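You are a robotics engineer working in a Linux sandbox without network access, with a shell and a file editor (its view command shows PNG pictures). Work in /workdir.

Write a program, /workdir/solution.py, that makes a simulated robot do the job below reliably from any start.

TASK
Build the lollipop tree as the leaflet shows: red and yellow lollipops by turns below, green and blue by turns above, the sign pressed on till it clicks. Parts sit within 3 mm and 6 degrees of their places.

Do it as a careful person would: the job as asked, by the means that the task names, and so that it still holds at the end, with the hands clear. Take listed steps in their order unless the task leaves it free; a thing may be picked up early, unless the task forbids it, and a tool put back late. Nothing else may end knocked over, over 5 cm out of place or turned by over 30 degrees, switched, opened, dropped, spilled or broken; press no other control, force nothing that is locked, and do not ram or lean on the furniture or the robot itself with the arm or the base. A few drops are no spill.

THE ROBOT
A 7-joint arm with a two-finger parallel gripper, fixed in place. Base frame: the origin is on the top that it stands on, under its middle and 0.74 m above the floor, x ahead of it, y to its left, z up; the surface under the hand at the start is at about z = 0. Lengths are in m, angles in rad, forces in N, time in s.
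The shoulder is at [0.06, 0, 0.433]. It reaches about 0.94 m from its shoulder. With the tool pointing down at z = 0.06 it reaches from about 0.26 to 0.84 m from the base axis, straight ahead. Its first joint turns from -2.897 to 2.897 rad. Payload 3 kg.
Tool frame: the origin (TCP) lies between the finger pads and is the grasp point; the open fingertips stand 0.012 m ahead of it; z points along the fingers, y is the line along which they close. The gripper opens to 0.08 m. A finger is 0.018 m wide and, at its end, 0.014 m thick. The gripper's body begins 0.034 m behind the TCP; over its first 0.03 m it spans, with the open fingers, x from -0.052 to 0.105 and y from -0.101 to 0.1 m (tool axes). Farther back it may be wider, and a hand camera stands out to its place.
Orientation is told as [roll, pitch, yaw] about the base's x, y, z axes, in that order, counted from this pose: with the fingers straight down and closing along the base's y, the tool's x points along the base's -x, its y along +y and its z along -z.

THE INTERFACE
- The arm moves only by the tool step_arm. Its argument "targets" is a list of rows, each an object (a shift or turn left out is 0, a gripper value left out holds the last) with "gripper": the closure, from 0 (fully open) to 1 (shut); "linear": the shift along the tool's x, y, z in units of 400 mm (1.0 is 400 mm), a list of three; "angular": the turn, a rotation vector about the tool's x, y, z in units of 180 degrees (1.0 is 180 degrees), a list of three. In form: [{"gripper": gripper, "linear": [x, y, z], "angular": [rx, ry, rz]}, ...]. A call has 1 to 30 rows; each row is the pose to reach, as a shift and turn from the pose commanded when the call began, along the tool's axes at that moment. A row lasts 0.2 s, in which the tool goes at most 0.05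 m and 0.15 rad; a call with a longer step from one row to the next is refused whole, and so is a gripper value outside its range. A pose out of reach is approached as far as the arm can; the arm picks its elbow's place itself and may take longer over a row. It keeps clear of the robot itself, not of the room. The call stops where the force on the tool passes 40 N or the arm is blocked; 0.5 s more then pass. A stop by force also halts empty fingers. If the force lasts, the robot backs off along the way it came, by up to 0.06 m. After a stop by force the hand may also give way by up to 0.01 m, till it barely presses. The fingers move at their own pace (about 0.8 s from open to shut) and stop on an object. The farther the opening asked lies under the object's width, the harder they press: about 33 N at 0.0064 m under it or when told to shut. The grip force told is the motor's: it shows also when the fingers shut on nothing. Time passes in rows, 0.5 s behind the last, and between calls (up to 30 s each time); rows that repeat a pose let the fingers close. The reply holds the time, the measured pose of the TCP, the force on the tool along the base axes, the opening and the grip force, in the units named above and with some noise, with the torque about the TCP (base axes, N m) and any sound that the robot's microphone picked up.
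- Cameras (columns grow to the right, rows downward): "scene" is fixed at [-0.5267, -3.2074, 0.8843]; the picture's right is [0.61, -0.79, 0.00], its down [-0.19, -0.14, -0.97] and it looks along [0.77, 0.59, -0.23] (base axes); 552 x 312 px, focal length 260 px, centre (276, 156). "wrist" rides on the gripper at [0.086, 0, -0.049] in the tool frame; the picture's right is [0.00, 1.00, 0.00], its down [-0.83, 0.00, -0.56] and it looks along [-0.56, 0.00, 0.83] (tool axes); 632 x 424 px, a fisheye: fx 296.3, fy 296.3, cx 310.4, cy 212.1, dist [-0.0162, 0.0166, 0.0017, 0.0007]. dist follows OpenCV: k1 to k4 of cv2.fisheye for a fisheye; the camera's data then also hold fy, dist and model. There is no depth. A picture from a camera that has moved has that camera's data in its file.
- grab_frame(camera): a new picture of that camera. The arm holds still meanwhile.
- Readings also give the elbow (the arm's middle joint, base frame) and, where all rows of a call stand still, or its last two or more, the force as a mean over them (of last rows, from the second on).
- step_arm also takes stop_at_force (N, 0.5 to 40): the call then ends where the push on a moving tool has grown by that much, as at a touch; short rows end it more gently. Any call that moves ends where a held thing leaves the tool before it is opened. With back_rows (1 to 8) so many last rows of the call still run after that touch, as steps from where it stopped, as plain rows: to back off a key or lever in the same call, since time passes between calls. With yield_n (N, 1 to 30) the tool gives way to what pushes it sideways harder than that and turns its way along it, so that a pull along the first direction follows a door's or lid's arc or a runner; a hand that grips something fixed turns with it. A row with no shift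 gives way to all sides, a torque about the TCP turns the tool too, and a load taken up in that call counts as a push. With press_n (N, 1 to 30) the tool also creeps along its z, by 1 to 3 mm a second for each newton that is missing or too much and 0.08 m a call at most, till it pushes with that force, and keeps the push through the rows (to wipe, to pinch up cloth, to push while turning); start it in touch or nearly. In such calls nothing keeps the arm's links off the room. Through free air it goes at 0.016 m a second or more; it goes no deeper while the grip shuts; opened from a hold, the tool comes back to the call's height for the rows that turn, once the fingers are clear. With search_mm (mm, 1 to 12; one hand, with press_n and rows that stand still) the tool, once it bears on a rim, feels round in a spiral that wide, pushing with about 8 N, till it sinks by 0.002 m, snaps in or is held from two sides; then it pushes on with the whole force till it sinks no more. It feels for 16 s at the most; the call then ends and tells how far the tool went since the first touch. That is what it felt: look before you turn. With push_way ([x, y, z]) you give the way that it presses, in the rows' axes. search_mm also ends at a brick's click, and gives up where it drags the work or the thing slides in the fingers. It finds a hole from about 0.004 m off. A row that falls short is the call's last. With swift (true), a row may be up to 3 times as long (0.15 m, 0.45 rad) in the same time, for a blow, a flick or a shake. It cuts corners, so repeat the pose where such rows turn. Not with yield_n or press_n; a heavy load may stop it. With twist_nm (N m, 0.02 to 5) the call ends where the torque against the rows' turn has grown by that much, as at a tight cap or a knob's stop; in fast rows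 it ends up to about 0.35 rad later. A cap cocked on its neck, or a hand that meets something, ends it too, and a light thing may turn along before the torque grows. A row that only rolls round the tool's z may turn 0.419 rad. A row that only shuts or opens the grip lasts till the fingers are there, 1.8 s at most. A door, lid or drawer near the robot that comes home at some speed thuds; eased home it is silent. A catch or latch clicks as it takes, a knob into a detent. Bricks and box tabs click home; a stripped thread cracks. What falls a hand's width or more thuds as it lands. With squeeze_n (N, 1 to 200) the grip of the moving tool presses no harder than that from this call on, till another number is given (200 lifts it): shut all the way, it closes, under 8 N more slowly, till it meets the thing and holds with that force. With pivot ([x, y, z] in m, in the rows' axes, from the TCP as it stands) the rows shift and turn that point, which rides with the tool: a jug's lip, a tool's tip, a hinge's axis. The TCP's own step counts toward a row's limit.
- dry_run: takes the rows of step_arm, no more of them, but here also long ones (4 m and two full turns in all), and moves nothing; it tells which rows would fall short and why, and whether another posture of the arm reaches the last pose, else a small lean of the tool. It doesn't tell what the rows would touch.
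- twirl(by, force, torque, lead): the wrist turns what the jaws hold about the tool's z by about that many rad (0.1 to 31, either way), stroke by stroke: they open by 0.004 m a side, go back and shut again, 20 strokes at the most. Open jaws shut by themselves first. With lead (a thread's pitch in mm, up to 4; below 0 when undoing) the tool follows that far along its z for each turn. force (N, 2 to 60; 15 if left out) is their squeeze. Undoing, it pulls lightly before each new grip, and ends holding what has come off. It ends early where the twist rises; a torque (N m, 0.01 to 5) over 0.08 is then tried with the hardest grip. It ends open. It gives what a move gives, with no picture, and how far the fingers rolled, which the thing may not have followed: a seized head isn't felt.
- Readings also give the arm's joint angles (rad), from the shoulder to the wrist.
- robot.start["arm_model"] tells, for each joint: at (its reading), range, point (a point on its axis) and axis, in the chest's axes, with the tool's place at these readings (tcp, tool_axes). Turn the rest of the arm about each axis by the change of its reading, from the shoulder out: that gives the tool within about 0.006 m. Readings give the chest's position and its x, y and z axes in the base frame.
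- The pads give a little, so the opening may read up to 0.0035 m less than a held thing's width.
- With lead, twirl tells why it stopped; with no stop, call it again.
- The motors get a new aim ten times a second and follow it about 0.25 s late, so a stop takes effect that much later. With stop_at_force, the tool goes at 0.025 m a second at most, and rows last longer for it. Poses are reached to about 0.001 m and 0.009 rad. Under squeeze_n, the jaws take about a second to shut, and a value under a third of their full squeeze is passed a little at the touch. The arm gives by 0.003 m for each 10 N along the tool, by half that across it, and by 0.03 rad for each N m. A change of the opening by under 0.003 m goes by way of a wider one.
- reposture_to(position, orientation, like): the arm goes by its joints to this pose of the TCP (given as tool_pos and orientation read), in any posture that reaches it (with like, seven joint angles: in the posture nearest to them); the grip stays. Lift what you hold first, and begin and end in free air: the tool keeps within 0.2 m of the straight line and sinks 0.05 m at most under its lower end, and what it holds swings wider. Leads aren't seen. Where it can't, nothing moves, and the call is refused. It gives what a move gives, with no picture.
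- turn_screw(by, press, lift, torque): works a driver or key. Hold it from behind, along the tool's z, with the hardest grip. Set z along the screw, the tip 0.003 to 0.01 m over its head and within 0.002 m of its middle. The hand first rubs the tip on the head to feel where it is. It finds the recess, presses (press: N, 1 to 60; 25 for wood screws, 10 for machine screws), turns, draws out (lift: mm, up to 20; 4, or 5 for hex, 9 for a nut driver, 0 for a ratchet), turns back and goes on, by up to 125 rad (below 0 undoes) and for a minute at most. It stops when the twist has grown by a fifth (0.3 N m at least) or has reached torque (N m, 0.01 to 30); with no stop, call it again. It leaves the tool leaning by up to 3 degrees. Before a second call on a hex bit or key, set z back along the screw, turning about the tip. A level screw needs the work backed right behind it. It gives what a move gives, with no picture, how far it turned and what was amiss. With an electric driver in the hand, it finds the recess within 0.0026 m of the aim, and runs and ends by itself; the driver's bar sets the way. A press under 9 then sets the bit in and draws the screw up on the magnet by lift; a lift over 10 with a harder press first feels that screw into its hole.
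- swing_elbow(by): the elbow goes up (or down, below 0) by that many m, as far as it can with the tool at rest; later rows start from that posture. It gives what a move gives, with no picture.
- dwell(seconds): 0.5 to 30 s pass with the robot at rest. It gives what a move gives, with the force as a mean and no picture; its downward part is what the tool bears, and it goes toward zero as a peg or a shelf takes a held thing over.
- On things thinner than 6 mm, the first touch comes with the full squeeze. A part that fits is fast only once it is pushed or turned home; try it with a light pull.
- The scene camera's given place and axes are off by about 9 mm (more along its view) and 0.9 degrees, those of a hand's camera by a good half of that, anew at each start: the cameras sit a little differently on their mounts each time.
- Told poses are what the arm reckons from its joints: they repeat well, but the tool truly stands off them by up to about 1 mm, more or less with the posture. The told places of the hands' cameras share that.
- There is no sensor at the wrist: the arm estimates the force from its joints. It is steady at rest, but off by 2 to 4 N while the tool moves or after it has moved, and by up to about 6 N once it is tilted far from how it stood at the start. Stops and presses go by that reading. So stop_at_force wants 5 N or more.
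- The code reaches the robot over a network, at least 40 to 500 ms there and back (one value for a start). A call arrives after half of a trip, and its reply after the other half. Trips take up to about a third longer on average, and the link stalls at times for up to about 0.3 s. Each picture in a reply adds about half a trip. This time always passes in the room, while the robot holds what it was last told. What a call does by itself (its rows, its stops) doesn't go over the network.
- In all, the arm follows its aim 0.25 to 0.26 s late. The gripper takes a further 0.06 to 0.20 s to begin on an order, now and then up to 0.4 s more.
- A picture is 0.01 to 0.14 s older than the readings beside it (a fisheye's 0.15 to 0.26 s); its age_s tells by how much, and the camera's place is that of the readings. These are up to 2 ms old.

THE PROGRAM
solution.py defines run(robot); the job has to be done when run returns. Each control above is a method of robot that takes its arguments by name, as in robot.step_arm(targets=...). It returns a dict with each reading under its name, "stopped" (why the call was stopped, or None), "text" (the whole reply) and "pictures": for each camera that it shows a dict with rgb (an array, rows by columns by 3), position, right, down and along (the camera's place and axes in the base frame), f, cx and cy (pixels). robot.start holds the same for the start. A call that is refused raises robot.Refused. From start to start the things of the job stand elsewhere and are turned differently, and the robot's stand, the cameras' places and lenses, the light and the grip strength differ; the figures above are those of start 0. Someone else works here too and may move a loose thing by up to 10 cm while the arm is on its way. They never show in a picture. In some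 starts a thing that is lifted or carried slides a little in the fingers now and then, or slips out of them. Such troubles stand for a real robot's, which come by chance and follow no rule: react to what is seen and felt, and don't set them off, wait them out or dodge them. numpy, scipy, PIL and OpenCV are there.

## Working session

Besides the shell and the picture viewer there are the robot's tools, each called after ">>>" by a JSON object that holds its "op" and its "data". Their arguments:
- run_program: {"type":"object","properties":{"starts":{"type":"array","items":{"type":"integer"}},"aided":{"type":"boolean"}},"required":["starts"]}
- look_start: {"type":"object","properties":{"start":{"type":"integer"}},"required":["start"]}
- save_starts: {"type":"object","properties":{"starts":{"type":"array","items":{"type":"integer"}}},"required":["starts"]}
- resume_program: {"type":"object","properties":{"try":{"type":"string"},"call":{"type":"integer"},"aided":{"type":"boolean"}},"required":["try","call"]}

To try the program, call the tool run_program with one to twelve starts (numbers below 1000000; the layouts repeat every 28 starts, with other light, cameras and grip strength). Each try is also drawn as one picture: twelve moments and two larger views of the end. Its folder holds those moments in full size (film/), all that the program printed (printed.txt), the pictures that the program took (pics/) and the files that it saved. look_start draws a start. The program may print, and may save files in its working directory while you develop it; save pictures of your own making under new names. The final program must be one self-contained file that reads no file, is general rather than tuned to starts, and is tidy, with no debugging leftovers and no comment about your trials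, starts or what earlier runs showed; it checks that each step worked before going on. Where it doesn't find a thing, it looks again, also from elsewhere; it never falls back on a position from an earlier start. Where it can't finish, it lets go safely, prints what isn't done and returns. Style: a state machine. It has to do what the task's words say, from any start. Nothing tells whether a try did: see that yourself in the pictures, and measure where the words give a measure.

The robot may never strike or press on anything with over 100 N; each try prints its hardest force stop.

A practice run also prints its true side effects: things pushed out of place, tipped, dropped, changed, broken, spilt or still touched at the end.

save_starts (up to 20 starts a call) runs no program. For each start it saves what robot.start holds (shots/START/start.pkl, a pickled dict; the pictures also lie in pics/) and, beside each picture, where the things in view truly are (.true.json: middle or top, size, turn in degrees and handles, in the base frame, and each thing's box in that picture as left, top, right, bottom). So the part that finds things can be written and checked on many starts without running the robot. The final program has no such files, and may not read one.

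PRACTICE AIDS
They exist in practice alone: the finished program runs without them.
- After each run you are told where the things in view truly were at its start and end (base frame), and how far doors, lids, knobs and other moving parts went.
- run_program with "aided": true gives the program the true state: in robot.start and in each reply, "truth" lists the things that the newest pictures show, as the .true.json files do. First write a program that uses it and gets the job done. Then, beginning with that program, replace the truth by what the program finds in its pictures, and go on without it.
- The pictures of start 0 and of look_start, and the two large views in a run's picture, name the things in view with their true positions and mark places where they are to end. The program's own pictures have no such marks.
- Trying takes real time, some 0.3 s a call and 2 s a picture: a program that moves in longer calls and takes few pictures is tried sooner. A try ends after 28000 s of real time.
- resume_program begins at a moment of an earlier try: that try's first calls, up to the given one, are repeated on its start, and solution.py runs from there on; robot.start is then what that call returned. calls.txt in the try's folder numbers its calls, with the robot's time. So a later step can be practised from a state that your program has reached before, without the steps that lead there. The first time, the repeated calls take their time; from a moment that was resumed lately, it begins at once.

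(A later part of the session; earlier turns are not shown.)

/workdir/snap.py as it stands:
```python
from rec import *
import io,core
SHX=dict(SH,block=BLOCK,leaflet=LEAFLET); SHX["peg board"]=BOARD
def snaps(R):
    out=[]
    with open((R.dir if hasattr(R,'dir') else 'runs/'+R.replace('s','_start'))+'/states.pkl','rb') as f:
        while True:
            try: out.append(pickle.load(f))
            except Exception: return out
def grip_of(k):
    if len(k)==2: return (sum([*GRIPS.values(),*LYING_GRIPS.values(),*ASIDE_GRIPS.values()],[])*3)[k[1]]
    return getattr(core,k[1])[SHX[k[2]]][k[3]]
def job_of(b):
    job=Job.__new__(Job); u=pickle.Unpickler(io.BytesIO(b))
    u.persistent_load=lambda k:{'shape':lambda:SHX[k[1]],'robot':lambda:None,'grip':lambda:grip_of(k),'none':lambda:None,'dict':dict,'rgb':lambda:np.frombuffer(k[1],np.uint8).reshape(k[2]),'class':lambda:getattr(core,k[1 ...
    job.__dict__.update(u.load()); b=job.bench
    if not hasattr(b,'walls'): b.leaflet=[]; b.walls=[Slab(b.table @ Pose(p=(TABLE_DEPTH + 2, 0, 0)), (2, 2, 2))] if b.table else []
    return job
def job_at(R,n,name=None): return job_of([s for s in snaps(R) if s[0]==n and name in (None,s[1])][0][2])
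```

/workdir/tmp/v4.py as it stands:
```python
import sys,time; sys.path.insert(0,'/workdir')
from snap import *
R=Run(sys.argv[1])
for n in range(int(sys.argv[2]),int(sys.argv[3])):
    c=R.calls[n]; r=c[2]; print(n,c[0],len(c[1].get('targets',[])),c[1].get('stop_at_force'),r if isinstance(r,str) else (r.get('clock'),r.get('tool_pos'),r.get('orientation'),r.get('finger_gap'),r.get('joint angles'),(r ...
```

>>> {"op": "run_program", "data": {"starts": [145,142,143,144,146,147,148,150,151,152,153,166]}}

```text
start 145: the program ran to its end; ended at 1833 s after 941 calls; force stops 0; side effects: lt high pop2 on the floor; picture: runs/032_start145/film.png
truly, at the start (base frame, m): tree foot middle [0.555, -0.125, 0.093], turned 125.0 degrees; large lollipop middle [0.719, -0.41, 0.055], turned 148.0 degrees; large lollipop middle [0.33, -0.109, 0.055], turned 167.0 degrees; large lollipop middle [0.652, -0.427, 0.055], turned -132.0 degrees; large lollipop middle [0.319, -0.176, 0.055], turned -113.0 degrees; large lollipop middle [0.262, -0.099, 0.055], turned -73.0 degrees; large lollipop middle [0.637, -0.36, 0.055], turned -12.0 degrees; large lollipop middle [0.359, -0.146, 0.055], turned 7.0 degrees; large lollipop middle [0.692, -0.453, 0.055], turned 68.0 degrees; large tier middle [0.755, -0.258, 0.017], turned 121.0 degrees; large lollipop middle [0.302, -0.069, 0.055], turned 127.0 degrees; large lollipop middle [0.678, -0.386, 0.055], turned -172.0 degrees; large lollipop middle [0.611, -0.402, 0.055], turned -132.0 degrees; large lollipop middle [0.291, -0.138, 0.055], turned -113.0 degrees; small tier middle [0.388, 0.029, 0.017], turned 106.0 degrees; spacer tube middle [0.32, 0.14, 0.034], turned 147.0 degrees
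truly, at the end (base frame, m): tree foot middle [0.555, -0.125, 0.093], turned 125.0 degrees; large lollipop middle [0.616, -0.17, 0.094], turned -25.0 degrees; large lollipop middle [0.545, -0.05, 0.094], turned -167.0 degrees; large lollipop middle [0.601, -0.065, 0.094], turned -110.0 degrees; large lollipop middle [0.565, -0.199, 0.094], turned 126.0 degrees; large lollipop middle [0.63, -0.114, 0.094], turned 59.0 degrees; large tier middle [0.555, -0.125, 0.057], turned 143.0 degrees; large lollipop middle [0.564, -0.179, 0.172], turned 88.0 degrees; large lollipop middle [0.544, -0.072, 0.173], turned -153.0 degrees; small tier middle [0.555, -0.125, 0.135], turned 101.0 degrees; swirl sign middle [0.555, -0.125, 0.208], turned 100.0 degrees; leaflet middle [0.308, -0.459, 0.133], turned 131.0 degrees; large lollipop carton middle [0.538, -0.749, 0.05], turned 131.0 degrees
The yellow lollipop was not lifted.
The yellow lollipop has slipped out of the fingers.
The yellow lollipop has slid in the fingers.
The way to the tree was cut short.
The blue lollipop was not lifted.
The blue lollipop has slipped out of the fingers.
What is needed next is not to be seen or not to be reached.
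What is needed next is not to be seen or not to be reached.
What is needed next is not to be seen or not to be reached.
Not on the tree: 1 x blue lollipop
calls 941 clock 1833.1 real 2697 MB 407

start 142: the program ran to its end; ended at 963 s after 583 calls; force stops 0; side effects: none; picture: runs/032_start142/film.png
truly, at the start (base frame, m): tree foot middle [0.531, -0.127, 0.093], turned 154.0 degrees; large lollipop middle [0.638, -0.536, 0.055], turned 105.0 degrees; large lollipop middle [0.28, 0.022, 0.055], turned -174.0 degrees; large lollipop middle [0.577, -0.502, 0.055], turned -175.0 degrees; large lollipop middle [0.291, -0.045, 0.055], turned -94.0 degrees; large lollipop middle [0.613, -0.443, 0.055], turned -55.0 degrees; large lollipop middle [0.32, -0.004, 0.055], turned 26.0 degrees; large lollipop middle [0.589, -0.549, 0.055], turned 25.0 degrees; large tier middle [0.725, -0.277, 0.017], turned 163.0 degrees; large lollipop middle [0.625, -0.491, 0.055], turned 145.0 degrees; large lollipop middle [0.565, -0.456, 0.055], turned -175.0 degrees; small tier middle [0.47, 0.032, 0.017], turned 135.0 degrees; spacer tube middle [0.36, 0.082, 0.034], turned 114.0 degrees; swirl sign middle [0.331, 0.146, 0.051], turned 174.0 degrees; leaflet middle [0.264, -0.33, 0.133], turned 121.0 degrees; lollipop block middle [0.601, -0.496, 0.015], turned 105.0 degrees
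truly, at the end (base frame, m): tree foot middle [0.531, -0.127, 0.093], turned 154.0 degrees; large lollipop middle [0.486, -0.187, 0.094], turned 44.0 degrees; large lollipop middle [0.543, -0.201, 0.094], turned 6.0 degrees; large lollipop middle [0.469, -0.083, 0.094], turned -94.0 degrees; large lollipop middle [0.605, -0.114, 0.094], turned -53.0 degrees; large lollipop middle [0.591, -0.17, 0.094], turned -110.0 degrees; large lollipop middle [0.518, -0.052, 0.094], turned 178.0 degrees; large lollipop middle [0.574, -0.065, 0.094], turned 48.0 degrees; large lollipop middle [0.456, -0.139, 0.094], turned -8.0 degrees; large tier middle [0.53, -0.126, 0.057], turned -81.0 degrees; large lollipop middle [0.576, -0.157, 0.172], turned 72.0 degrees; large lollipop middle [0.501, -0.173, 0.172], turned -37.0 degrees; large lollipop middle [0.485, -0.098, 0.172], turned -83.0 degrees; large lollipop middle [0.56, -0.082, 0.172], turned -56.0 degrees; small tier middle [0.53, -0.127, 0.135], turned 147.0 degrees; swirl sign middle [0.531, -0.127, 0.208], turned 146.0 degrees
The stick did not meet the bottom of its socket.
The tree is built.
calls 583 clock 963.0 real 1514 MB 262

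start 143: the program ran to its end; ended at 1415 s after 674 calls; force stops 0; side effects: none; picture: runs/032_start143/film.png
truly, at the start (base frame, m): tree foot middle [0.548, -0.159, 0.093], turned 117.0 degrees; large lollipop middle [0.672, -0.448, 0.055], turned 151.0 degrees; large lollipop middle [0.606, -0.469, 0.055], turned -129.0 degrees; large lollipop middle [0.588, -0.402, 0.055], turned -9.0 degrees; large lollipop middle [0.267, -0.098, 0.055], turned -12.0 degrees; large lollipop middle [0.648, -0.492, 0.055], turned 71.0 degrees; large tier middle [0.749, -0.266, 0.017], turned 129.0 degrees; large lollipop middle [0.63, -0.426, 0.055], turned -169.0 degrees; large lollipop middle [0.564, -0.446, 0.055], turned -129.0 degrees; small tier middle [0.44, 0.028, 0.017], turned 149.0 degrees; spacer tube middle [0.398, 0.154, 0.034], turned 129.0 degrees; swirl sign middle [0.354, 0.208, 0.051], turned -171.0 degrees; lollipop block middle [0.618, -0.447, 0.015], turned 151.0 degrees; leaflet middle [0.272, -0.422, 0.133], turned 133.0 degrees; lollipop block middle [0.229, -0.06, 0.015], turned 108.0 degrees
truly, at the end (base frame, m): tree foot middle [0.548, -0.159, 0.093], turned 117.0 degrees; large lollipop middle [0.473, -0.167, 0.094], turned 136.0 degrees; large lollipop middle [0.594, -0.099, 0.094], turned -84.0 degrees; large lollipop middle [0.538, -0.084, 0.094], turned 71.0 degrees; large lollipop middle [0.607, -0.205, 0.094], turned -156.0 degrees; large lollipop middle [0.557, -0.233, 0.094], turned 173.0 degrees; large lollipop middle [0.489, -0.112, 0.094], turned -148.0 degrees; large lollipop middle [0.623, -0.149, 0.094], turned 20.0 degrees; large lollipop middle [0.501, -0.217, 0.094], turned -33.0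 degrees; large tier middle [0.548, -0.158, 0.057], turned -38.0 degrees; large lollipop middle [0.542, -0.105, 0.172], turned 177.0 degrees; large lollipop middle [0.602, -0.154, 0.172], turned -122.0 degrees; large lollipop middle [0.553, -0.213, 0.172], turned -157.0 degrees; large lollipop middle [0.494, -0.164, 0.172], turned 68.0 degrees; small tier middle [0.548, -0.159, 0.135], turned 95.0 degrees; swirl sign middle [0.548, -0.159, 0.208], turned 96.0 degrees
The tree is built.
calls 674 clock 1414.7 real 1818 MB 335

start 144: the program ran to its end; ended at 1229 s after 778 calls; force stops 0; side effects: none; picture: runs/032_start144/film.png
truly, at the start (base frame, m): tree foot middle [0.548, -0.152, 0.093], turned 142.0 degrees; large lollipop middle [0.689, -0.434, 0.055], turned 163.0 degrees; large lollipop middle [0.279, -0.037, 0.055], turned -153.0 degrees; large lollipop middle [0.629, -0.468, 0.055], turned -117.0 degrees; large lollipop middle [0.314, -0.095, 0.055], turned -73.0 degrees; large lollipop middle [0.221, -0.074, 0.055], turned -33.0 degrees; large lollipop middle [0.597, -0.407, 0.055], turned 3.0 degrees; large lollipop middle [0.325, -0.046, 0.055], turned 47.0 degrees; large lollipop middle [0.675, -0.482, 0.055], turned 83.0 degrees; large tier middle [0.731, -0.223, 0.017], turned 145.0 degrees; large lollipop middle [0.232, -0.025, 0.055], turned 167.0 degrees; large lollipop middle [0.644, -0.422, 0.055], turned -157.0 degrees; large lollipop middle [0.583, -0.455, 0.055], turned -117.0 degrees; large lollipop middle [0.267, -0.084, 0.055], turned -73.0 degrees; small tier middle [0.467, -0.003, 0.017], turned 125.0 degrees; spacer tube middle [0.388, 0.179, 0.034], turned 150.0 degrees
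truly, at the end (base frame, m): tree foot middle [0.548, -0.152, 0.093], turned 142.0 degrees; large lollipop middle [0.473, -0.161, 0.094], turned 128.0 degrees; large lollipop middle [0.595, -0.093, 0.094], turned -55.0 degrees; large lollipop middle [0.54, -0.077, 0.094], turned 84.0 degrees; large lollipop middle [0.607, -0.198, 0.094], turned -62.0 degrees; large lollipop middle [0.623, -0.143, 0.094], turned 47.0 degrees; large lollipop middle [0.489, -0.106, 0.094], turned -141.0 degrees; large lollipop middle [0.557, -0.227, 0.094], turned -64.0 degrees; large lollipop middle [0.502, -0.211, 0.094], turned -10.0 degrees; large tier middle [0.548, -0.152, 0.057], turned 7.0 degrees; large lollipop middle [0.555, -0.206, 0.172], turned 53.0 degrees; large lollipop middle [0.495, -0.159, 0.172], turned 91.0 degrees; large lollipop middle [0.542, -0.098, 0.172], turned 70.0 degrees; large lollipop middle [0.602, -0.146, 0.172], turned -82.0 degrees; small tier middle [0.549, -0.152, 0.135], turned 7.0 degrees; swirl sign middle [0.548, -0.152, 0.208], turned 98.0 degrees
The stick did not meet the bottom of its socket.
The stick did not meet the bottom of its socket.
The stick did not meet the bottom of its socket.
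The stick did not meet the bottom of its socket.
The stick did not meet the bottom of its socket.
The part has left the fingers.
The yellow lollipop has slipped out of the fingers.
The stick did not meet the bottom of its socket.
The tree is built.
calls 778 clock 1229.4 real 1818 MB 344

start 146: the program ran to its end; ended at 1790 s after 907 calls; force stops 0; side effects: none; picture: runs/032_start146/film.png
truly, at the start (base frame, m): tree foot middle [0.342, 0.433, 0.093], turned 50.0 degrees; large lollipop middle [0.044, 0.266, 0.055], turned 63.0 degrees; large lollipop middle [0.539, 0.635, 0.055], turned 89.0 degrees; large lollipop middle [0.021, 0.332, 0.055], turned 143.0 degrees; large lollipop middle [0.471, 0.631, 0.055], turned 169.0 degrees; large lollipop middle [0.087, 0.352, 0.055], turned -97.0 degrees; large lollipop middle [0.509, 0.598, 0.055], turned -71.0 degrees; large lollipop middle [-0.001, 0.289, 0.055], turned -17.0 degrees; large tier middle [0.221, 0.179, 0.017], turned 44.0 degrees; large lollipop middle [0.572, 0.671, 0.055], turned 49.0 degrees; large lollipop middle [0.064, 0.309, 0.055], turned 103.0 degrees; large lollipop middle [0.043, 0.374, 0.055], turned 143.0 degrees; small tier middle [0.536, 0.449, 0.017], turned 51.0 degrees; spacer tube middle [0.602, 0.546, 0.034], turned 21.0 degrees; swirl sign middle [0.667, 0.571, 0.051], turned 81.0 degrees; lollipop block middle [0.043, 0.32, 0.015], turned 63.0 degrees
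truly, at the end (base frame, m): tree foot middle [0.342, 0.433, 0.093], turned 50.0 degrees; large lollipop middle [0.36, 0.506, 0.094], turned 178.0 degrees; large lollipop middle [0.379, 0.369, 0.094], turned 120.0 degrees; large lollipop middle [0.268, 0.452, 0.094], turned 62.0 degrees; large lollipop middle [0.276, 0.396, 0.094], turned -13.0 degrees; large lollipop middle [0.414, 0.415, 0.094], turned -76.0 degrees; large lollipop middle [0.303, 0.498, 0.094], turned 169.0 degrees; large lollipop middle [0.323, 0.361, 0.094], turned 157.0 degrees; large lollipop middle [0.406, 0.472, 0.094], turned -95.0 degrees; large tier middle [0.341, 0.434, 0.057], turned 75.0 degrees; large lollipop middle [0.526, 0.755, 0.01], turned 88.0 degrees; large lollipop middle [0.395, 0.423, 0.173], turned 2.0 degrees; large lollipop middle [0.354, 0.487, 0.17], turned 132.0 degrees; large lollipop middle [0.289, 0.446, 0.171], turned 36.0 degrees; small tier middle [0.342, 0.433, 0.135], turned -103.0 degrees; swirl sign middle [0.342, 0.433, 0.208], turned -105.0 degrees
The red lollipop has slid in the fingers.
The red lollipop has slid in the fingers.
The yellow lollipop has slid in the fingers.
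The stick did not meet the bottom of its socket.
The yellow lollipop has slid in the fingers.
The part has left the fingers.
The green lollipop has slipped out of the fingers.
What is needed next is not to be seen or not to be reached.
What is needed next is not to be seen or not to be reached.
What is needed next is not to be seen or not to be reached.
Not on the tree: 1 x green lollipop
calls 907 clock 1789.9 real 2664 MB 389

start 147: the program ran to its end; ended at 1130 s after 574 calls; force stops 0; side effects: none; picture: runs/032_start147/film.png
truly, at the start (base frame, m): tree foot middle [0.49, 0.089, 0.093], turned -3.0 degrees; large lollipop middle [0.176, 0.25, 0.055], turned -28.0 degrees; large lollipop middle [0.753, 0.125, 0.055], turned 6.0 degrees; large lollipop middle [0.242, 0.272, 0.055], turned 52.0 degrees; large lollipop middle [0.74, 0.192, 0.055], turned 86.0 degrees; large lollipop middle [0.82, 0.139, 0.055], turned 126.0 degrees; large lollipop middle [0.261, 0.206, 0.055], turned 172.0 degrees; large lollipop middle [0.713, 0.15, 0.055], turned -154.0 degrees; large lollipop middle [0.2, 0.295, 0.055], turned -108.0 degrees; large tier middle [0.272, 0.021, 0.017], turned -30.0 degrees; large lollipop middle [0.793, 0.097, 0.055], turned -34.0 degrees; large lollipop middle [0.219, 0.229, 0.055], turned 12.0 degrees; large lollipop middle [0.285, 0.25, 0.055], turned 52.0 degrees; large lollipop middle [0.78, 0.165, 0.055], turned 86.0 degrees; small tier middle [0.63, -0.004, 0.017], turned 1.0 degrees; spacer tube middle [0.744, -0.02, 0.034], turned -3.0 degrees
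truly, at the end (base frame, m): tree foot middle [0.49, 0.089, 0.093], turned -3.0 degrees; large lollipop middle [0.552, 0.13, 0.094], turned -176.0 degrees; large lollipop middle [0.473, 0.015, 0.094], turned -115.0 degrees; large lollipop middle [0.53, 0.026, 0.094], turned 54.0 degrees; large lollipop middle [0.416, 0.104, 0.094], turned 5.0 degrees; large lollipop middle [0.426, 0.048, 0.094], turned -121.0 degrees; large lollipop middle [0.563, 0.074, 0.094], turned 140.0 degrees; large lollipop middle [0.449, 0.152, 0.094], turned -31.0 degrees; large lollipop middle [0.504, 0.163, 0.094], turned 91.0 degrees; large tier middle [0.489, 0.089, 0.057], turned 78.0 degrees; large lollipop middle [0.445, 0.058, 0.172], turned -27.0 degrees; large lollipop middle [0.52, 0.045, 0.172], turned -105.0 degrees; large lollipop middle [0.534, 0.12, 0.172], turned 36.0 degrees; large lollipop middle [0.458, 0.134, 0.172], turned 30.0 degrees; small tier middle [0.489, 0.089, 0.135], turned -146.0 degrees; swirl sign middle [0.49, 0.089, 0.208], turned 33.0 degrees
The tree is built.
calls 574 clock 1129.4 real 1700 MB 325

start 148: the program ran to its end; ended at 1162 s after 546 calls; force stops 0; side effects: none; picture: runs/032_start148/film.png
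truly, at the start (base frame, m): tree foot middle [0.527, -0.154, 0.093], turned 150.0 degrees; large lollipop middle [0.584, -0.452, 0.055], turned 98.0 degrees; large lollipop middle [0.292, -0.153, 0.055], turned 180.0 degrees; large lollipop middle [0.528, -0.412, 0.055], turned 178.0 degrees; large lollipop middle [0.297, -0.221, 0.055], turned -100.0 degrees; large lollipop middle [0.223, -0.159, 0.055], turned -60.0 degrees; large lollipop middle [0.571, -0.357, 0.055], turned -62.0 degrees; large lollipop middle [0.329, -0.183, 0.055], turned 20.0 degrees; large lollipop middle [0.535, -0.46, 0.055], turned 18.0 degrees; large tier middle [0.734, -0.264, 0.017], turned 152.0 degrees; large lollipop middle [0.256, -0.121, 0.055], turned 140.0 degrees; large lollipop middle [0.577, -0.406, 0.055], turned 138.0 degrees; large lollipop middle [0.521, -0.365, 0.055], turned 178.0 degrees; large lollipop middle [0.26, -0.19, 0.055], turned -100.0 degrees; small tier middle [0.447, 0.022, 0.017], turned 144.0 degrees; spacer tube middle [0.354, 0.13, 0.034], turned 134.0 degrees
truly, at the end (base frame, m): tree foot middle [0.527, -0.154, 0.093], turned 150.0 degrees; large lollipop middle [0.452, -0.164, 0.094], turned 134.0 degrees; large lollipop middle [0.587, -0.199, 0.094], turned -135.0 degrees; large lollipop middle [0.517, -0.079, 0.094], turned -132.0 degrees; large lollipop middle [0.572, -0.094, 0.094], turned -115.0 degrees; large lollipop middle [0.536, -0.229, 0.094], turned -95.0 degrees; large lollipop middle [0.481, -0.213, 0.094], turned -66.0 degrees; large lollipop middle [0.602, -0.145, 0.094], turned 69.0 degrees; large lollipop middle [0.467, -0.108, 0.094], turned 112.0 degrees; large tier middle [0.527, -0.154, 0.057], turned 98.0 degrees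; large lollipop middle [0.532, -0.209, 0.172], turned 45.0 degrees; large lollipop middle [0.473, -0.16, 0.172], turned -179.0 degrees; large lollipop middle [0.522, -0.101, 0.172], turned 95.0 degrees; large lollipop middle [0.581, -0.149, 0.172], turned -86.0 degrees; small tier middle [0.527, -0.154, 0.135], turned 6.0 degrees; swirl sign middle [0.527, -0.154, 0.208], turned 96.0 degrees
The stick did not meet the bottom of its socket.
The tree is built.
calls 546 clock 1161.9 real 1622 MB 269

start 150: the program ran to its end; ended at 982 s after 546 calls; force stops 0; side effects: none; picture: runs/032_start150/film.png
truly, at the start (base frame, m): tree foot middle [0.471, 0.279, 0.093], turned 161.0 degrees; large lollipop middle [0.731, 0.107, 0.055], turned -179.0 degrees; large lollipop middle [0.266, 0.122, 0.055], turned -127.0 degrees; large lollipop middle [0.684, 0.056, 0.055], turned -99.0 degrees; large lollipop middle [0.323, 0.085, 0.055], turned -47.0 degrees; large lollipop middle [0.229, 0.063, 0.055], turned -7.0 degrees; large lollipop middle [0.635, 0.105, 0.055], turned 21.0 degrees; large lollipop middle [0.312, 0.134, 0.055], turned 73.0 degrees; large lollipop middle [0.731, 0.057, 0.055], turned 101.0 degrees; large tier middle [0.724, 0.299, 0.017], turned -141.0 degrees; large lollipop middle [0.683, 0.105, 0.055], turned -139.0 degrees; large lollipop middle [0.636, 0.055, 0.055], turned -99.0 degrees; large lollipop middle [0.276, 0.074, 0.055], turned -47.0 degrees; small tier middle [0.29, 0.274, 0.017], turned -179.0 degrees; lollipop block middle [0.683, 0.081, 0.015], turned -179.0 degrees; lollipop block middle [0.27, 0.099, 0.015], turned -167.0 degrees
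truly, at the end (base frame, m): tree foot middle [0.471, 0.279, 0.093], turned 161.0 degrees; large lollipop middle [0.397, 0.268, 0.094], turned 144.0 degrees; large lollipop middle [0.517, 0.339, 0.094], turned -141.0 degrees; large lollipop middle [0.482, 0.205, 0.094], turned -152.0 degrees; large lollipop middle [0.532, 0.234, 0.094], turned -63.0 degrees; large lollipop middle [0.461, 0.353, 0.094], turned 17.0 degrees; large lollipop middle [0.411, 0.324, 0.094], turned -128.0 degrees; large lollipop middle [0.546, 0.289, 0.094], turned 70.0 degrees; large lollipop middle [0.426, 0.218, 0.094], turned 138.0 degrees; large tier middle [0.471, 0.279, 0.057], turned -127.0 degrees; large lollipop middle [0.525, 0.287, 0.172], turned 138.0 degrees; large lollipop middle [0.479, 0.225, 0.172], turned 161.0 degrees; large lollipop middle [0.417, 0.271, 0.172], turned 116.0 degrees; large lollipop middle [0.463, 0.333, 0.172], turned 2.0 degrees; small tier middle [0.471, 0.279, 0.135], turned 9.0 degrees; swirl sign middle [0.471, 0.279, 0.208], turned -172.0 degrees
The tree is built.
calls 546 clock 981.8 real 1566 MB 266

start 151: the program ran to its end; ended at 1242 s after 648 calls; force stops 0; side effects: none; picture: runs/032_start151/film.png
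truly, at the start (base frame, m): tree foot middle [0.508, 0.061, 0.093], turned -26.0 degrees; large lollipop middle [0.198, 0.123, 0.055], turned 7.0 degrees; large lollipop middle [0.76, 0.075, 0.055], turned 23.0 degrees; large lollipop middle [0.24, 0.178, 0.055], turned 87.0 degrees; large lollipop middle [0.293, 0.135, 0.055], turned -153.0 degrees; large lollipop middle [0.715, 0.088, 0.055], turned -137.0 degrees; large lollipop middle [0.192, 0.172, 0.055], turned -73.0 degrees; large tier middle [0.284, -0.063, 0.017], turned 11.0 degrees; large lollipop middle [0.245, 0.129, 0.055], turned 47.0 degrees; large lollipop middle [0.287, 0.184, 0.055], turned 87.0 degrees; small tier middle [0.702, -0.046, 0.017], turned -2.0 degrees; spacer tube middle [0.844, -0.064, 0.034], turned 20.0 degrees; swirl sign middle [0.909, -0.04, 0.051], turned 80.0 degrees; large lollipop carton middle [0.09, 0.45, 0.05], turned -4.0 degrees; leaflet middle [0.645, 0.323, 0.133], turned 9.0 degrees; lollipop block middle [0.243, 0.153, 0.015], turned 7.0 degrees
truly, at the end (base frame, m): tree foot middle [0.508, 0.061, 0.093], turned -26.0 degrees; large lollipop middle [0.58, 0.039, 0.094], turned 150.0 degrees; large lollipop middle [0.442, 0.025, 0.094], turned -67.0 degrees; large lollipop middle [0.53, 0.133, 0.094], turned -39.0 degrees; large lollipop middle [0.473, 0.127, 0.094], turned -124.0 degrees; large lollipop middle [0.486, -0.011, 0.094], turned 99.0 degrees; large lollipop middle [0.543, -0.005, 0.094], turned 77.0 degrees; large lollipop middle [0.436, 0.083, 0.094], turned -88.0 degrees; large lollipop middle [0.575, 0.096, 0.094], turned -90.0 degrees; large tier middle [0.508, 0.061, 0.057], turned 28.0 degrees; large lollipop middle [0.456, 0.076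, 0.172], turned 35.0 degrees; large lollipop middle [0.524, 0.114, 0.172], turned 60.0 degrees; large lollipop middle [0.561, 0.047, 0.172], turned 12.0 degrees; large lollipop middle [0.494, 0.009, 0.172], turned -10.0 degrees; small tier middle [0.509, 0.062, 0.135], turned -16.0 degrees; swirl sign middle [0.508, 0.061, 0.208], turned 163.0 degrees
The small tier was not lifted.
The small tier has slipped out of the fingers.
The small tier has slid in the fingers.
The red lollipop has slid in the fingers.
The tree is built.
calls 648 clock 1242.2 real 1835 MB 350

start 152: the program ran to its end; ended at 1121 s after 611 calls; force stops 0; side effects: none; picture: runs/032_start152/film.png
truly, at the start (base frame, m): tree foot middle [0.454, 0.063, 0.093], turned 8.0 degrees; large lollipop middle [0.135, 0.248, 0.055], turned -21.0 degrees; large lollipop middle [0.198, 0.277, 0.055], turned 59.0 degrees; large lollipop middle [0.225, 0.213, 0.055], turned 179.0 degrees; large lollipop middle [0.629, 0.135, 0.055], turned -127.0 degrees; large lollipop middle [0.153, 0.294, 0.055], turned -101.0 degrees; large tier middle [0.258, 0.059, 0.017], turned 20.0 degrees; large lollipop middle [0.179, 0.232, 0.055], turned 19.0 degrees; large lollipop middle [0.243, 0.26, 0.055], turned 59.0 degrees; small tier middle [0.661, -0.026, 0.017], turned 15.0 degrees; swirl sign middle [0.888, 0.082, 0.051], turned 36.0 degrees; large lollipop carton middle [0.04, 0.5, 0.05], turned -4.0 degrees; lollipop block middle [0.189, 0.254, 0.015], turned -21.0 degrees; leaflet middle [0.568, 0.408, 0.133], turned 1.0 degrees
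truly, at the end (base frame, m): tree foot middle [0.454, 0.062, 0.093], turned 8.0 degrees; large lollipop middle [0.518, 0.1, 0.094], turned 81.0 degrees; large lollipop middle [0.434, -0.011, 0.094], turned 65.0 degrees; large lollipop middle [0.491, -0.003, 0.094], turned -31.0 degrees; large lollipop middle [0.38, 0.081, 0.094], turned -74.0 degrees; large lollipop middle [0.415, 0.127, 0.094], turned 94.0 degrees; large lollipop middle [0.526, 0.043, 0.094], turned 133.0 degrees; large lollipop middle [0.388, 0.024, 0.094], turned -65.0 degrees; large lollipop middle [0.473, 0.135, 0.094], turned 75.0 degrees; large tier middle [0.453, 0.062, 0.057], turned 30.0 degrees; large lollipop middle [0.426, 0.109, 0.172], turned -47.0 degrees; large lollipop middle [0.407, 0.034, 0.172], turned -66.0 degrees; large lollipop middle [0.481, 0.015, 0.172], turned -50.0 degrees; large lollipop middle [0.5, 0.089, 0.172], turned -66.0 degrees; small tier middle [0.453, 0.062, 0.135], turned 30.0 degrees; swirl sign middle [0.454, 0.062, 0.208], turned 121.0 degrees
The tree is built.
calls 611 clock 1120.6 real 1760 MB 333

start 153: the program ran to its end; ended at 1240 s after 658 calls; force stops 0; side effects: none; picture: runs/032_start153/film.png
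truly, at the start (base frame, m): tree foot middle [0.458, 0.119, 0.093], turned 10.0 degrees; large lollipop middle [0.744, 0.239, 0.055], turned 23.0 degrees; large lollipop middle [0.714, 0.3, 0.055], turned 103.0 degrees; large lollipop middle [0.805, 0.271, 0.055], turned 143.0 degrees; large lollipop middle [0.296, 0.123, 0.055], turned -175.0 degrees; large lollipop middle [0.699, 0.252, 0.055], turned -137.0 degrees; large tier middle [0.286, -0.005, 0.017], turned 2.0 degrees; large lollipop middle [0.791, 0.223, 0.055], turned -17.0 degrees; large lollipop middle [0.249, 0.137, 0.055], turned 25.0 degrees; large lollipop middle [0.309, 0.172, 0.055], turned 65.0 degrees; large lollipop middle [0.76, 0.285, 0.055], turned 103.0 degrees; small tier middle [0.659, 0.094, 0.017], turned 0.0 degrees; spacer tube middle [0.787, 0.093, 0.034], turned -16.0 degrees
truly, at the end (base frame, m): tree foot middle [0.457, 0.119, 0.093], turned 10.0 degrees; large lollipop middle [0.517, 0.164, 0.094], turned -103.0 degrees; large lollipop middle [0.447, 0.044, 0.094], turned 167.0 degrees; large lollipop middle [0.502, 0.059, 0.094], turned -16.0 degrees; large lollipop middle [0.383, 0.129, 0.094], turned -138.0 degrees; large lollipop middle [0.411, 0.179, 0.094], turned -79.0 degrees; large lollipop middle [0.532, 0.108, 0.094], turned -23.0 degrees; large lollipop middle [0.397, 0.074, 0.094], turned -42.0 degrees; large lollipop middle [0.468, 0.193, 0.094], turned -114.0 degrees; large tier middle [0.457, 0.119, 0.057], turned 37.0 degrees; large lollipop middle [0.425, 0.162, 0.172], turned 23.0 degrees; large lollipop middle [0.501, 0.152, 0.172], turned -12.0 degrees; large lollipop middle [0.49, 0.076, 0.172], turned 157.0 degrees; large lollipop middle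 [0.414, 0.087, 0.172], turned -160.0 degrees; small tier middle [0.458, 0.12, 0.135], turned 127.0 degrees; swirl sign middle [0.457, 0.119, 0.208], turned 127.0 degrees
The small tier is not where it was.
The red lollipop was not lifted.
The stick did not meet the bottom of its socket.
The stick did not meet the bottom of its socket.
The tree is built.
calls 658 clock 1240.0 real 1831 MB 349

start 166: the program ran to its end; ended at 957 s after 544 calls; force stops 0; side effects: none; picture: runs/032_start166/film.png
truly, at the start (base frame, m): tree foot middle [0.519, 0.083, 0.093], turned -26.0 degrees; large lollipop middle [0.287, 0.13, 0.055], turned 23.0 degrees; large lollipop middle [0.769, 0.141, 0.055], turned 17.0 degrees; large lollipop middle [0.312, 0.195, 0.055], turned 103.0 degrees; large lollipop middle [0.744, 0.205, 0.055], turned 97.0 degrees; large lollipop middle [0.833, 0.168, 0.055], turned 137.0 degrees; large lollipop middle [0.376, 0.168, 0.055], turned -137.0 degrees; large lollipop middle [0.725, 0.159, 0.055], turned -143.0 degrees; large lollipop middle [0.268, 0.176, 0.055], turned -57.0 degrees; large tier middle [0.284, -0.012, 0.017], turned -12.0 degrees; large lollipop middle [0.814, 0.122, 0.055], turned -23.0 degrees; large lollipop middle [0.33, 0.15, 0.055], turned 63.0 degrees; large lollipop middle [0.356, 0.214, 0.055], turned 103.0 degrees; large lollipop middle [0.789, 0.186, 0.055], turned 97.0 degrees; small tier middle [0.7, 0.0, 0.017], turned 22.0 degrees; spacer tube middle [0.816, 0.027, 0.034], turned 6.0 degrees
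truly, at the end (base frame, m): tree foot middle [0.519, 0.083, 0.093], turned -26.0 degrees; large lollipop middle [0.559, 0.019, 0.094], turned 72.0 degrees; large lollipop middle [0.502, 0.009, 0.094], turned -115.0 degrees; large lollipop middle [0.582, 0.123, 0.094], turned -111.0 degrees; large lollipop middle [0.445, 0.099, 0.094], turned -68.0 degrees; large lollipop middle [0.478, 0.146, 0.094], turned 2.0 degrees; large lollipop middle [0.534, 0.156, 0.094], turned 133.0 degrees; large lollipop middle [0.455, 0.042, 0.094], turned 28.0 degrees; large lollipop middle [0.592, 0.066, 0.094], turned -130.0 degrees; large tier middle [0.518, 0.083, 0.057], turned 123.0 degrees; large lollipop middle [0.488, 0.127, 0.172], turned 21.0 degrees; large lollipop middle [0.564, 0.112, 0.172], turned 59.0 degrees; large lollipop middle [0.548, 0.037, 0.172], turned 17.0 degrees; large lollipop middle [0.473, 0.052, 0.172], turned 120.0 degrees; small tier middle [0.518, 0.082, 0.135], turned 124.0 degrees; swirl sign middle [0.519, 0.083, 0.208], turned 121.0 degrees
The tree is built.
calls 544 clock 957.2 real 1550 MB 265
```

```bash
cd /workdir; python3 t_drops.py 032 031; for s in 145 146; do echo == $s; grep -v "fit@\|has_moved\|along_streak" runs/032_start$s/log.txt | grep -n "SETBACK" -B12 -A3 | cut -c1-210 | tail -90 | head -64; done
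```

```text
031s127 255 grasp yellow step [65, 13, 9] [65, 13, 12] -> ([65, 13, 9], 'moved', 0, 'reach', 60, 'depth', 33)
031s133 537 gauge blue l repo [37, -32, 27] [43, -15, 27] -> ([40, -17, 2], 'moved', 3, 'reach', 37, 'depth', 30)
031s135 73 grasp spacer step [38, 10, 8] [38, 10, 15] -> ([38, 10, 3], 'moved', 0, 'reach', 33, 'depth', 12)
031s135 670 gauge blue l repo [54, -38, 20] [45, -33, 19] -> ([49, -41, 2], 'moved', 9, 'reach', 59, 'depth', 41)
032s144 483 gauge yellow repo [55, -20, 39] [46, -31, 39] -> ([54, -28, 2], 'moved', 7, 'reach', 55, 'depth', 28)
032s145 165 grasp yellow step [64, -36, 12] [64, -36, 21] -> ([68, -33, 2], 'moved', 5, 'reach', 70, 'depth', 22)
032s145 622 grasp blue l step [45, 11, 5] [45, 11, 14] -> False
032s146 653 gauge green  repo [57, 67, 21] [56, 66, 26] -> ([56, 76, 2], 'moved', 10, 'reach', 90, 'depth', 30)
032s151 103 grasp small  step [70, -5, 3] [70, -5, 6] -> ([70, -5, 1], 'moved', 0, 'reach', 64, 'depth', 11)
== 145
173-   travel [0.33, 0.33, 0.33, 0.14]
174-[354] t=612 grasp yellow lollipop
175-[357] t=616 gauge yellow lollipop
176-   gauged [0.6, -0.3, -1.1]
177-[358] t=616 carry yellow lollipop
178-   travel [0.14, 0.27, 0.27, 0.19]
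179-   route yellow lollipop [393.2, -272.0, 16.0] (large tier 3.0) 4.19 0.39 [ 0.45  0.45 -0.11  2.56 -1.56  1.36 -3.39] 11.0s
180-[363] t=630 align yellow lollipop
181:   SETBACK The yellow lollipop has slid in the fingers. | 
182-[367] t=634 recover yellow lollipop
183-[368] t=636 gauge yellow lollipop
184-   gauged [-4.2, 6.6, 2.7]
185-   travel [0.19, 0.39, 0.39, 0.19]
186-   gauged [-2.5, 4.5, 1.4]
187-   travel [0.19, 0.19, 0.19, 0.19]
188-   gauged [-2.5, 3.9, 1.8]
189-[378] t=649 carry yellow lollipop
190-   travel None
191-   travel None
192-   travel None
193:   SETBACK The way to the tree was cut short. | 
194-[380] t=657 recover yellow lollipop
195-[380] t=657 survey yellow lollipop
196-[381] t=657 search yellow lollipop
--
319-[604] t=1030 plant red lollipop
320-   call 605 step_arm stopped: stopped in row 19: the force on the tool changed by as much  heard: None [-0.9, 1.5, -1.2]
321-   push -1.0
322-   twist 2.2
323-[606] t=1035 release red lollipop
324-[608] t=1037 check red lollipop
325-[609] t=1037 choose red lollipop
326-   route blue lollipop [447.2, 107.7, 16.0] (small tier 2.0) ( 4.71 (0.6 0.0) 0.0 0.0) 0.79 [ 0.32  0.58 -0.01  2.09 -0.07  1.28 -0.04] 6.1s
327-[609] t=1037 approach blue lollipop
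328-   travel [0.19, 0.33, 0.33, 0.14]
329-[619] t=1057 grasp blue lollipop
330-   call 622 step_arm stopped: stopped in row 4: the held thing left the tool; the commande heard: thud [-0.7, 3.9, -2.5]
331:   SETBACK The blue lollipop was not lifted. | stopped in row 4: the held thing left the tool; the commanded pose is 
332-[622] t=1063 recover blue lollipop
333-[622] t=1063 survey blue lollipop
334-[624] t=1064 search blue lollipop
--
426-   travel [0.41, 0.41, 0.41, 0.41]
427-[798] t=1396 take_stock green lollipop
428-   loose [] foot [554.8, -124.4, 0.0] err [2.6, 4.4, 0.6, -11.9, -3.9, -14.7] stack [-1, 8, -40, 11, -80] filled 11 leaflet 1 spots 66 32.8s
429-[798] t=1396 choose green lollipop
430-[798] t=1396 search green lollipop
431-   travel [0.41, 0.41, 0.41, 0.41]
432-   travel [0.41, 0.41, 0.41, 0.41]
433-   travel [0.41, 0.41, 0.41, 0.41]
434-[808] t=1440 take_stock green lollipop
435-   loose [] foot [554.8, -124.4, 0.0] err [2.6, 4.4, 0.6, -11.9, -3.9, -14.7] stack [-1, 8, -40, 11, -80] filled 11 leaflet 1 spots 66 34.2s
436-[808] t=1440 choose green lollipop
437-[808] t=1440 search green lollipop
438:   SETBACK What is needed next is not to be seen or not to be reached. | 
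439-[808] t=1440 recover green lollipop
440-[808] t=1440 survey green lollipop
441-[810] t=1470 search green lollipop
--
466-   travel [0.41, 0.41, 0.41, 0.41]
467-[864] t=1577 take_stock green lollipop
468-   loose [] foot [554.9, -124.4, 0.0] err [2.6, 4.4, 0.6, -11.9, -3.9, -14.7] stack [-1, 8, -40, 10, -80] filled 11 leaflet 1 spots 66 31.5s
469-[864] t=1577 choose green lollipop
470-[864] t=1577 search green lollipop
== 146
183-[333] t=524 plant red lollipop
184-   call 334 step_arm stopped: stopped in row 8: the force on the tool changed by as much a heard: None [-1.3, 0.2, 1.3]
185-   push 19.5
186:   SETBACK The stick did not meet the bottom of its socket. | stopped in row 8: the force on the tool changed by as much as was aske
187-[334] t=527 recover red lollipop
188-[335] t=529 gauge red lollipop
189-   gauged None
--
207-[367] t=581 gauge yellow lollipop
208-   gauged None
209-   travel [0.21, 0.21, 0.19, 0.19]
210-   gauged None
211-   travel [0.19, 0.19, 0.19, 0.19]
212-   gauged [-18.1, 2.9, -5.9]
213-   travel [0.19, 0.27, 0.27, 0.19]
214-   gauged [0.1, -0.3, -0.1]
215-[380] t=595 carry yellow lollipop
216-   travel [0.19, 0.39, 0.39, 0.19]
217-   route yellow lollipop [87.4, 352.0, 90.0] (large tier 2.0) 3.32 0.11 [ 1.33  0.5  -0.15  2.03 -0.03  0.76  1.75] 10.3s
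218-[384] t=605 align yellow lollipop
219:   SETBACK The yellow lollipop has slid in the fingers. | 
220-[386] t=606 recover yellow lollipop
221-[387] t=606 gauge yellow lollipop
222-   gauged None
--
352-   twist -0.9
353-[635] t=1025 release green lollipop
354-[637] t=1028 check green lollipop
355-[638] t=1028 choose green lollipop
356-   route green lollipop [574.0, 672.2, 89.0] (small tier 1.0) ( 1.05 (0.4 0.0) 0.0 0.0) 0.37 [ 0.9   1.1   0.03  1.05  0.06  0.6  -0.18] 6.7s
357-[638] t=1028 approach green lollipop
358-   travel [0.27, 0.33, 0.33, 0.21]
359-[648] t=1051 grasp green lollipop
360-[651] t=1056 gauge green lollipop
361-   gauged [6.4, -1.5, 18.6]
362-   travel [0.21, 0.33, 0.33, 0.19]
363-   call 653 reposture_to stopped: the held thing left the tool; the commanded pose is now the  heard: None [0.0, 1.8, -0.1]
364:   SETBACK The part has left the fingers. | the held thing left the tool; the commanded pose is now the measured o
365-[653] t=1058 recover green lollipop
366-[653] t=1058 survey green lollipop
367-[655] t=1060 search green lollipop
--
425-[773] t=1323 take_stock blue lollipop
426-   loose [('green !', [561.3, 760.1, 16.0])] foot [343.0, 433.2, 0.0] err [1.2, 4.5, 10.8, -2.2, 2.7, -3.8] stack [0, 30, -91, 166, 74] filled 11 leaflet 1 spots 49 30.4s
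427-[773] t=1323 choose blue lollipop
428-[773] t=1323 search blue lollipop
429-   travel [0.41, 0.41, 0.41, 0.41]
430-   travel [0.41, 0.41, 0.41, 0.41]
431-   travel [0.41, 0.41, 0.41, 0.41]
432-   travel [0.41, 0.41, 0.41, 0.41]
433-[786] t=1370 take_stock blue lollipop
434-   loose [('green !', [561.4, 759.8, 16.0])] foot [343.0, 433.3, 0.0] err [1.2, 4.5, 10.8, -2.2, 2.7, -3.8] stack [0, 30, -91, 166, 74] filled 11 leaflet 1 spots 55 35.7s
435-[786] t=1370 choose blue lollipop
436-[786] t=1370 search blue lollipop
437:   SETBACK What is needed next is not to be seen or not to be reached. | 
438-[786] t=1370 recover blue lollipop
439-[786] t=1370 survey blue lollipop
440-[788] t=1401 search blue lollipop
--
463-[833] t=1518 take_stock blue lollipop
464-   loose [('green !', [561.0, 759.9, 16.0])] foot [342.9, 433.4, 0.0] err [1.2, 4.5, 10.8, -2.2, 2.7, -3.8] stack [0, 30, -91, 167, 75] filled 11 leaflet 1 spots 55 23.4s
465-[833] t=1518 choose blue lollipop
466-[833] t=1518 search blue lollipop
467-   travel [0.41, 0.41, 0.41, 0.41]
```

```bash
cd /workdir; grep -v "fit@\|has_moved\|along_streak\|travel" runs/032_start145/log.txt | grep -n "laid\|aside\|SETBACK\|loose" | cut -c1-330 | head -24; python3 tmp/v4.py 032s145 612 626 | cut -c1-170; python3 rec.py 032s145 3 0.66 - 615 617 619 624 627 630
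```

```text
3:   loose [('blue l', [677.0, -385.5, 89.0]), ('spacer', [318.0, 140.3, 12.0]), ('small ', [386.5, 29.6, 0.0]), ('large ', [754.0, -257.2, -0.0]), ('yellow', [317.7, -176.6, 89.0]), ('yellow', [691.6, -452.3, 89.0]), ('yellow', [636.7, -359.3, 89.0]), ('blue l', [288.8, -137.4, 89.0]), ('red lo', [259.5, -98.7, 89.0]), ('yellow
68:   SETBACK The yellow lollipop was not lifted. | 
73:   loose [('yellow', [317.6, -176.6, 89.0]), ('yellow', [691.6, -452.6, 89.0]), ('blue l', [289.2, -137.2, 89.0]), ('blue l', [677.2, -384.1, 89.0]), ('red lo', [259.8, -98.7, 89.0]), ('green ', [301.0, -68.8, 89.0]), ('red lo', [716.8, -409.0, 89.0]), ('yellow', [328.6, -110.0, 89.0]), ('red lo', [359.2, -145.8, 89.0]), ('re
75:   route blue lollipop [677.2, -384.1, 89.0] aside ( 4.89 (0.5 0.0) 0.0 0.0) 0.84 [-0.34  0.73 -0.22  1.7  -0.56  0.48  1.39] 30.1s
79:   laid [451.8, 107.8, 16.0][0.92 0.34 0.16] 0.03 22.2s
83:   loose [('blue l', [289.4, -137.4, 89.0]), ('yellow', [691.4, -452.2, 89.0]), ('red lo', [716.9, -408.0, 89.0]), ('yellow', [317.8, -176.6, 89.0]), ('yellow!', [682.3, -334.2, 16.6]), ('yellow', [328.9, -110.1, 89.0]), ('red lo', [651.3, -425.5, 89.0]), ('green ', [611.1, -400.3, 89.0]), ('red lo', [260.1, -98.8, 89.0]), ('
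101:   route yellow lollipop [682.3, -334.2, 16.6] aside ( 1.75 (-1.85 0.0) 0.0 1.0) 0.18 [-0.25  0.97 -0.19  1.23 -0.33  1.11  1.7 ] 4.0s
106:   laid [403.8, -252.2, 16.0][-0.75  0.64  0.16] 6.67 14.6s
110:   loose [('yellow', [317.9, -176.5, 89.0]), ('blue l', [289.3, -137.5, 89.0]), ('red lo', [260.2, -98.7, 89.0]), ('yellow', [691.7, -452.0, 89.0]), ('green ', [301.1, -68.9, 89.0]), ('yellow!', [393.1, -271.5, 16.0]), ('red lo', [650.8, -425.4, 89.0]), ('yellow', [328.8, -109.9, 89.0]), ('red lo', [359.3, -145.6, 89.0]), ('
120:   SETBACK The yellow lollipop has slid in the fingers. | 
127:   SETBACK The way to the tree was cut short. | 
132:   loose [('blue l', [290.0, -137.3, 89.0]), ('yellow', [318.0, -176.8, 89.0]), ('yellow', [691.8, -451.9, 89.0]), ('red lo', [260.7, -99.1, 89.0]), ('green ', [302.0, -69.9, 89.0]), ('yellow', [328.8, -110.1, 89.0]), ('green ', [610.9, -400.0, 89.0]), ('red lo', [360.0, -145.7, 89.0]), ('red lo', [651.4, -425.5, 89.0]), ('b
242:   SETBACK The blue lollipop was not lifted. | stopped in row 4: the held thing left the tool; the commanded pose is 
247:   loose [('blue l', [289.7, -136.7, 89.0]), ('green ', [301.5, -68.3, 89.0]), ('green ', [611.2, -399.7, 89.0])] foot [554.7, -124.5, 0.0] err [2.6, 4.4, 0.6, -11.9, -3.9, -14.7] stack [-1, 8, -40, 9, -80] filled 8 leaflet 1 spots 66 24.2s
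297:   loose [] foot [554.9, -124.6, 0.0] err [2.6, 4.4, 0.6, -11.9, -3.9, -14.7] stack [-1, 7, -40, 11, -80] filled 11 leaflet 1 spots 65 19.0s
301:   loose [] foot [554.9, -124.5, 0.0] err [2.6, 4.4, 0.6, -11.9, -3.9, -14.7] stack [-1, 8, -40, 11, -80] filled 11 leaflet 1 spots 66 23.7s
305:   loose [] foot [554.8, -124.4, 0.0] err [2.6, 4.4, 0.6, -11.9, -3.9, -14.7] stack [-1, 8, -40, 11, -80] filled 11 leaflet 1 spots 66 32.8s
309:   loose [] foot [554.8, -124.4, 0.0] err [2.6, 4.4, 0.6, -11.9, -3.9, -14.7] stack [-1, 8, -40, 11, -80] filled 11 leaflet 1 spots 66 34.2s
312:   SETBACK What is needed next is not to be seen or not to be reached. | 
317:   loose [] foot [555.0, -124.4, 0.0] err [2.6, 4.4, 0.6, -11.9, -3.9, -14.7] stack [-1, 8, -40, 11, -80] filled 11 leaflet 1 spots 65 17.4s
321:   loose [] foot [554.9, -124.4, 0.0] err [2.6, 4.4, 0.6, -11.9, -3.9, -14.7] stack [-1, 9, -40, 11, -80] filled 11 leaflet 1 spots 66 20.0s
325:   loose [] foot [554.9, -124.4, 0.0] err [2.6, 4.4, 0.6, -11.9, -3.9, -14.7] stack [-1, 8, -40, 10, -80] filled 11 leaflet 1 spots 66 31.5s
329:   loose [] foot [554.8, -124.3, 0.0] err [2.6, 4.4, 0.6, -11.9, -3.9, -14.7] stack [-1, 8, -40, 10, -80] filled 11 leaflet 1 spots 67 34.6s
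332:   SETBACK What is needed next is not to be seen or not to be reached. | 
612 reposture_to 0 None (1047.5, [0.4491, 0.1083, 0.1424], [-0.014, 0.81, 0.395], 0.0408, [0.291, 0.581, 0.014, 2.084, -0.087, 1.286, -0.031], '')
613 step_arm 1 None (1048.4, [0.4491, 0.1081, 0.1425], [-0.014, 0.808, 0.395], 0.0459, [0.291, 0.579, 0.014, 2.086, -0.087, 1.283, -0.031], '')
614 step_arm 2 12.0 (1049.4, [0.4493, 0.1093, 0.1424], [-0.014, 0.808, 0.395], 0.0459, [0.293, 0.579, 0.016, 2.084, -0.087, 1.285, -0.031], '')
615 grab_frame 0 None (None, None, None, None, None, '')
616 step_arm 12 12.0 (1054.6, [0.4744, 0.1163, 0.0417], [-0.019, 0.805, 0.337], 0.0459, [0.3, 0.874, -0.005, 1.876, -0.049, 1.196, -0.014], '')
617 grab_frame 0 None (None, None, None, None, None, '')
618 step_arm 5 12.0 (1057.0, [0.4502, 0.1086, 0.018], [-0.002, 0.809, 0.349], 0.0459, [0.291, 0.899, -0.002, 1.934, -0.049, 1.119, -0.021], '')
619 grab_frame 0 None (None, None, None, None, None, '')
620 step_arm 1 None (1058.8, [0.4504, 0.1087, 0.0181], [-0.002, 0.809, 0.349], 0.0309, [0.291, 0.899, -0.002, 1.934, -0.047, 1.119, -0.021], '')
621 step_arm 4 12.0 (1060.8, [0.4499, 0.1076, 0.053], [-0.002, 0.808, 0.358], 0.0309, [0.293, 0.803, -0.002, 1.991, -0.054, 1.154, -0.024], '')
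622 step_arm 4 None (1062.9, [0.4493, 0.1092, 0.1418], [-0.014, 0.805, 0.349], 0.0, [0.295, 0.581, 0.002, 2.082, -0.056, 1.283, -0.021], 'stopped in row 4: the held thing
623 step_arm 1 None (1064.2, [0.4493, 0.1092, 0.1417], [-0.014, 0.805, 0.349], 0.0801, [0.295, 0.581, 0.002, 2.082, -0.056, 1.281, -0.021], '')
624 grab_frame 0 None (None, None, None, None, None, '')
625 reposture_to 0 None (1065.8, [0.4496, 0.1095, 0.3298], [-0.014, 0.801, 0.351], 0.0801, [0.29, 0.211, 0.01, 2.07, -0.051, 1.66, -0.038], '')
```

View /workdir/tmp/m1.png

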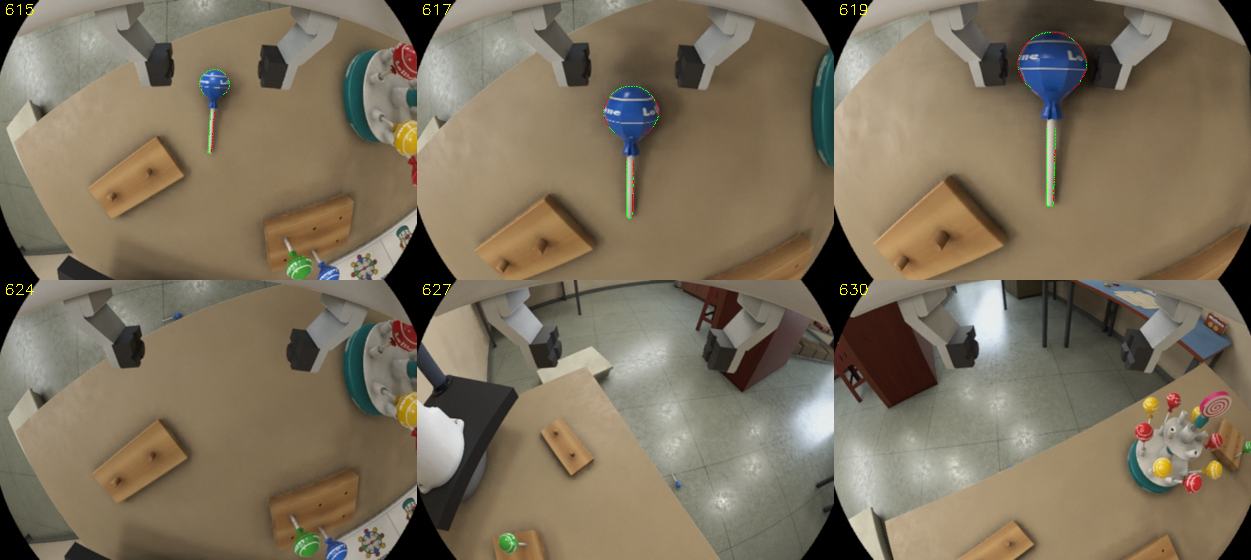

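```bash
cd /workdir; python3 tmp/v4.py 032s146 646 657 | cut -c1-200; python3 rec.py 032s146 3 0.66 - 648 652 655
```

```text
646 grab_frame 0 None (None, None, None, None, None, '')
647 step_arm 5 12.0 (1051.2, [0.5725, 0.6721, 0.0868], [0.002, -0.398, 1.038], 0.0413, [0.892, 1.407, 0.047, 0.792, 0.026, 0.548, -0.169], '')
648 grab_frame 0 None (None, None, None, None, None, '')
649 step_arm 1 None (1052.5, [0.5726, 0.6722, 0.0872], [0.002, -0.4, 1.038], 0.0309, [0.892, 1.407, 0.047, 0.794, 0.026, 0.548, -0.169], '')
650 step_arm 4 12.0 (1054.5, [0.5727, 0.6712, 0.1224], [0.002, -0.4, 1.038], 0.0293, [0.887, 1.286, 0.049, 0.923, 0.024, 0.536, -0.168], '')
651 step_arm 4 None (1055.9, [0.5733, 0.6715, 0.2078], [0.002, -0.399, 1.047], 0.0293, [0.878, 1.089, 0.058, 1.065, 0.019, 0.593, -0.169], '')
652 grab_frame 0 None (None, None, None, None, None, '')
653 reposture_to 0 None (1057.6, [0.5625, 0.6561, 0.2569], [0.002, -0.408, 1.047], 0.0, [0.864, 0.915, 0.068, 1.255, 0.014, 0.569, -0.162], 'the held thing left the tool; the commanded pose is now the
654 step_arm 1 None (1059.9, [0.5651, 0.6595, 0.2746], [0.0, -0.426, 1.047], 0.0798, [0.862, 0.897, 0.072, 1.248, 0.014, 0.578, -0.162], '')
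655 grab_frame 0 None (None, None, None, None, None, '')
656 reposture_to 0 None (1061.2, [0.5474, 0.6377, 0.3296], [0.0, -0.428, 1.047], 0.0798, [0.85, 0.714, 0.08, 1.424, 0.016, 0.581, -0.159], '')
```

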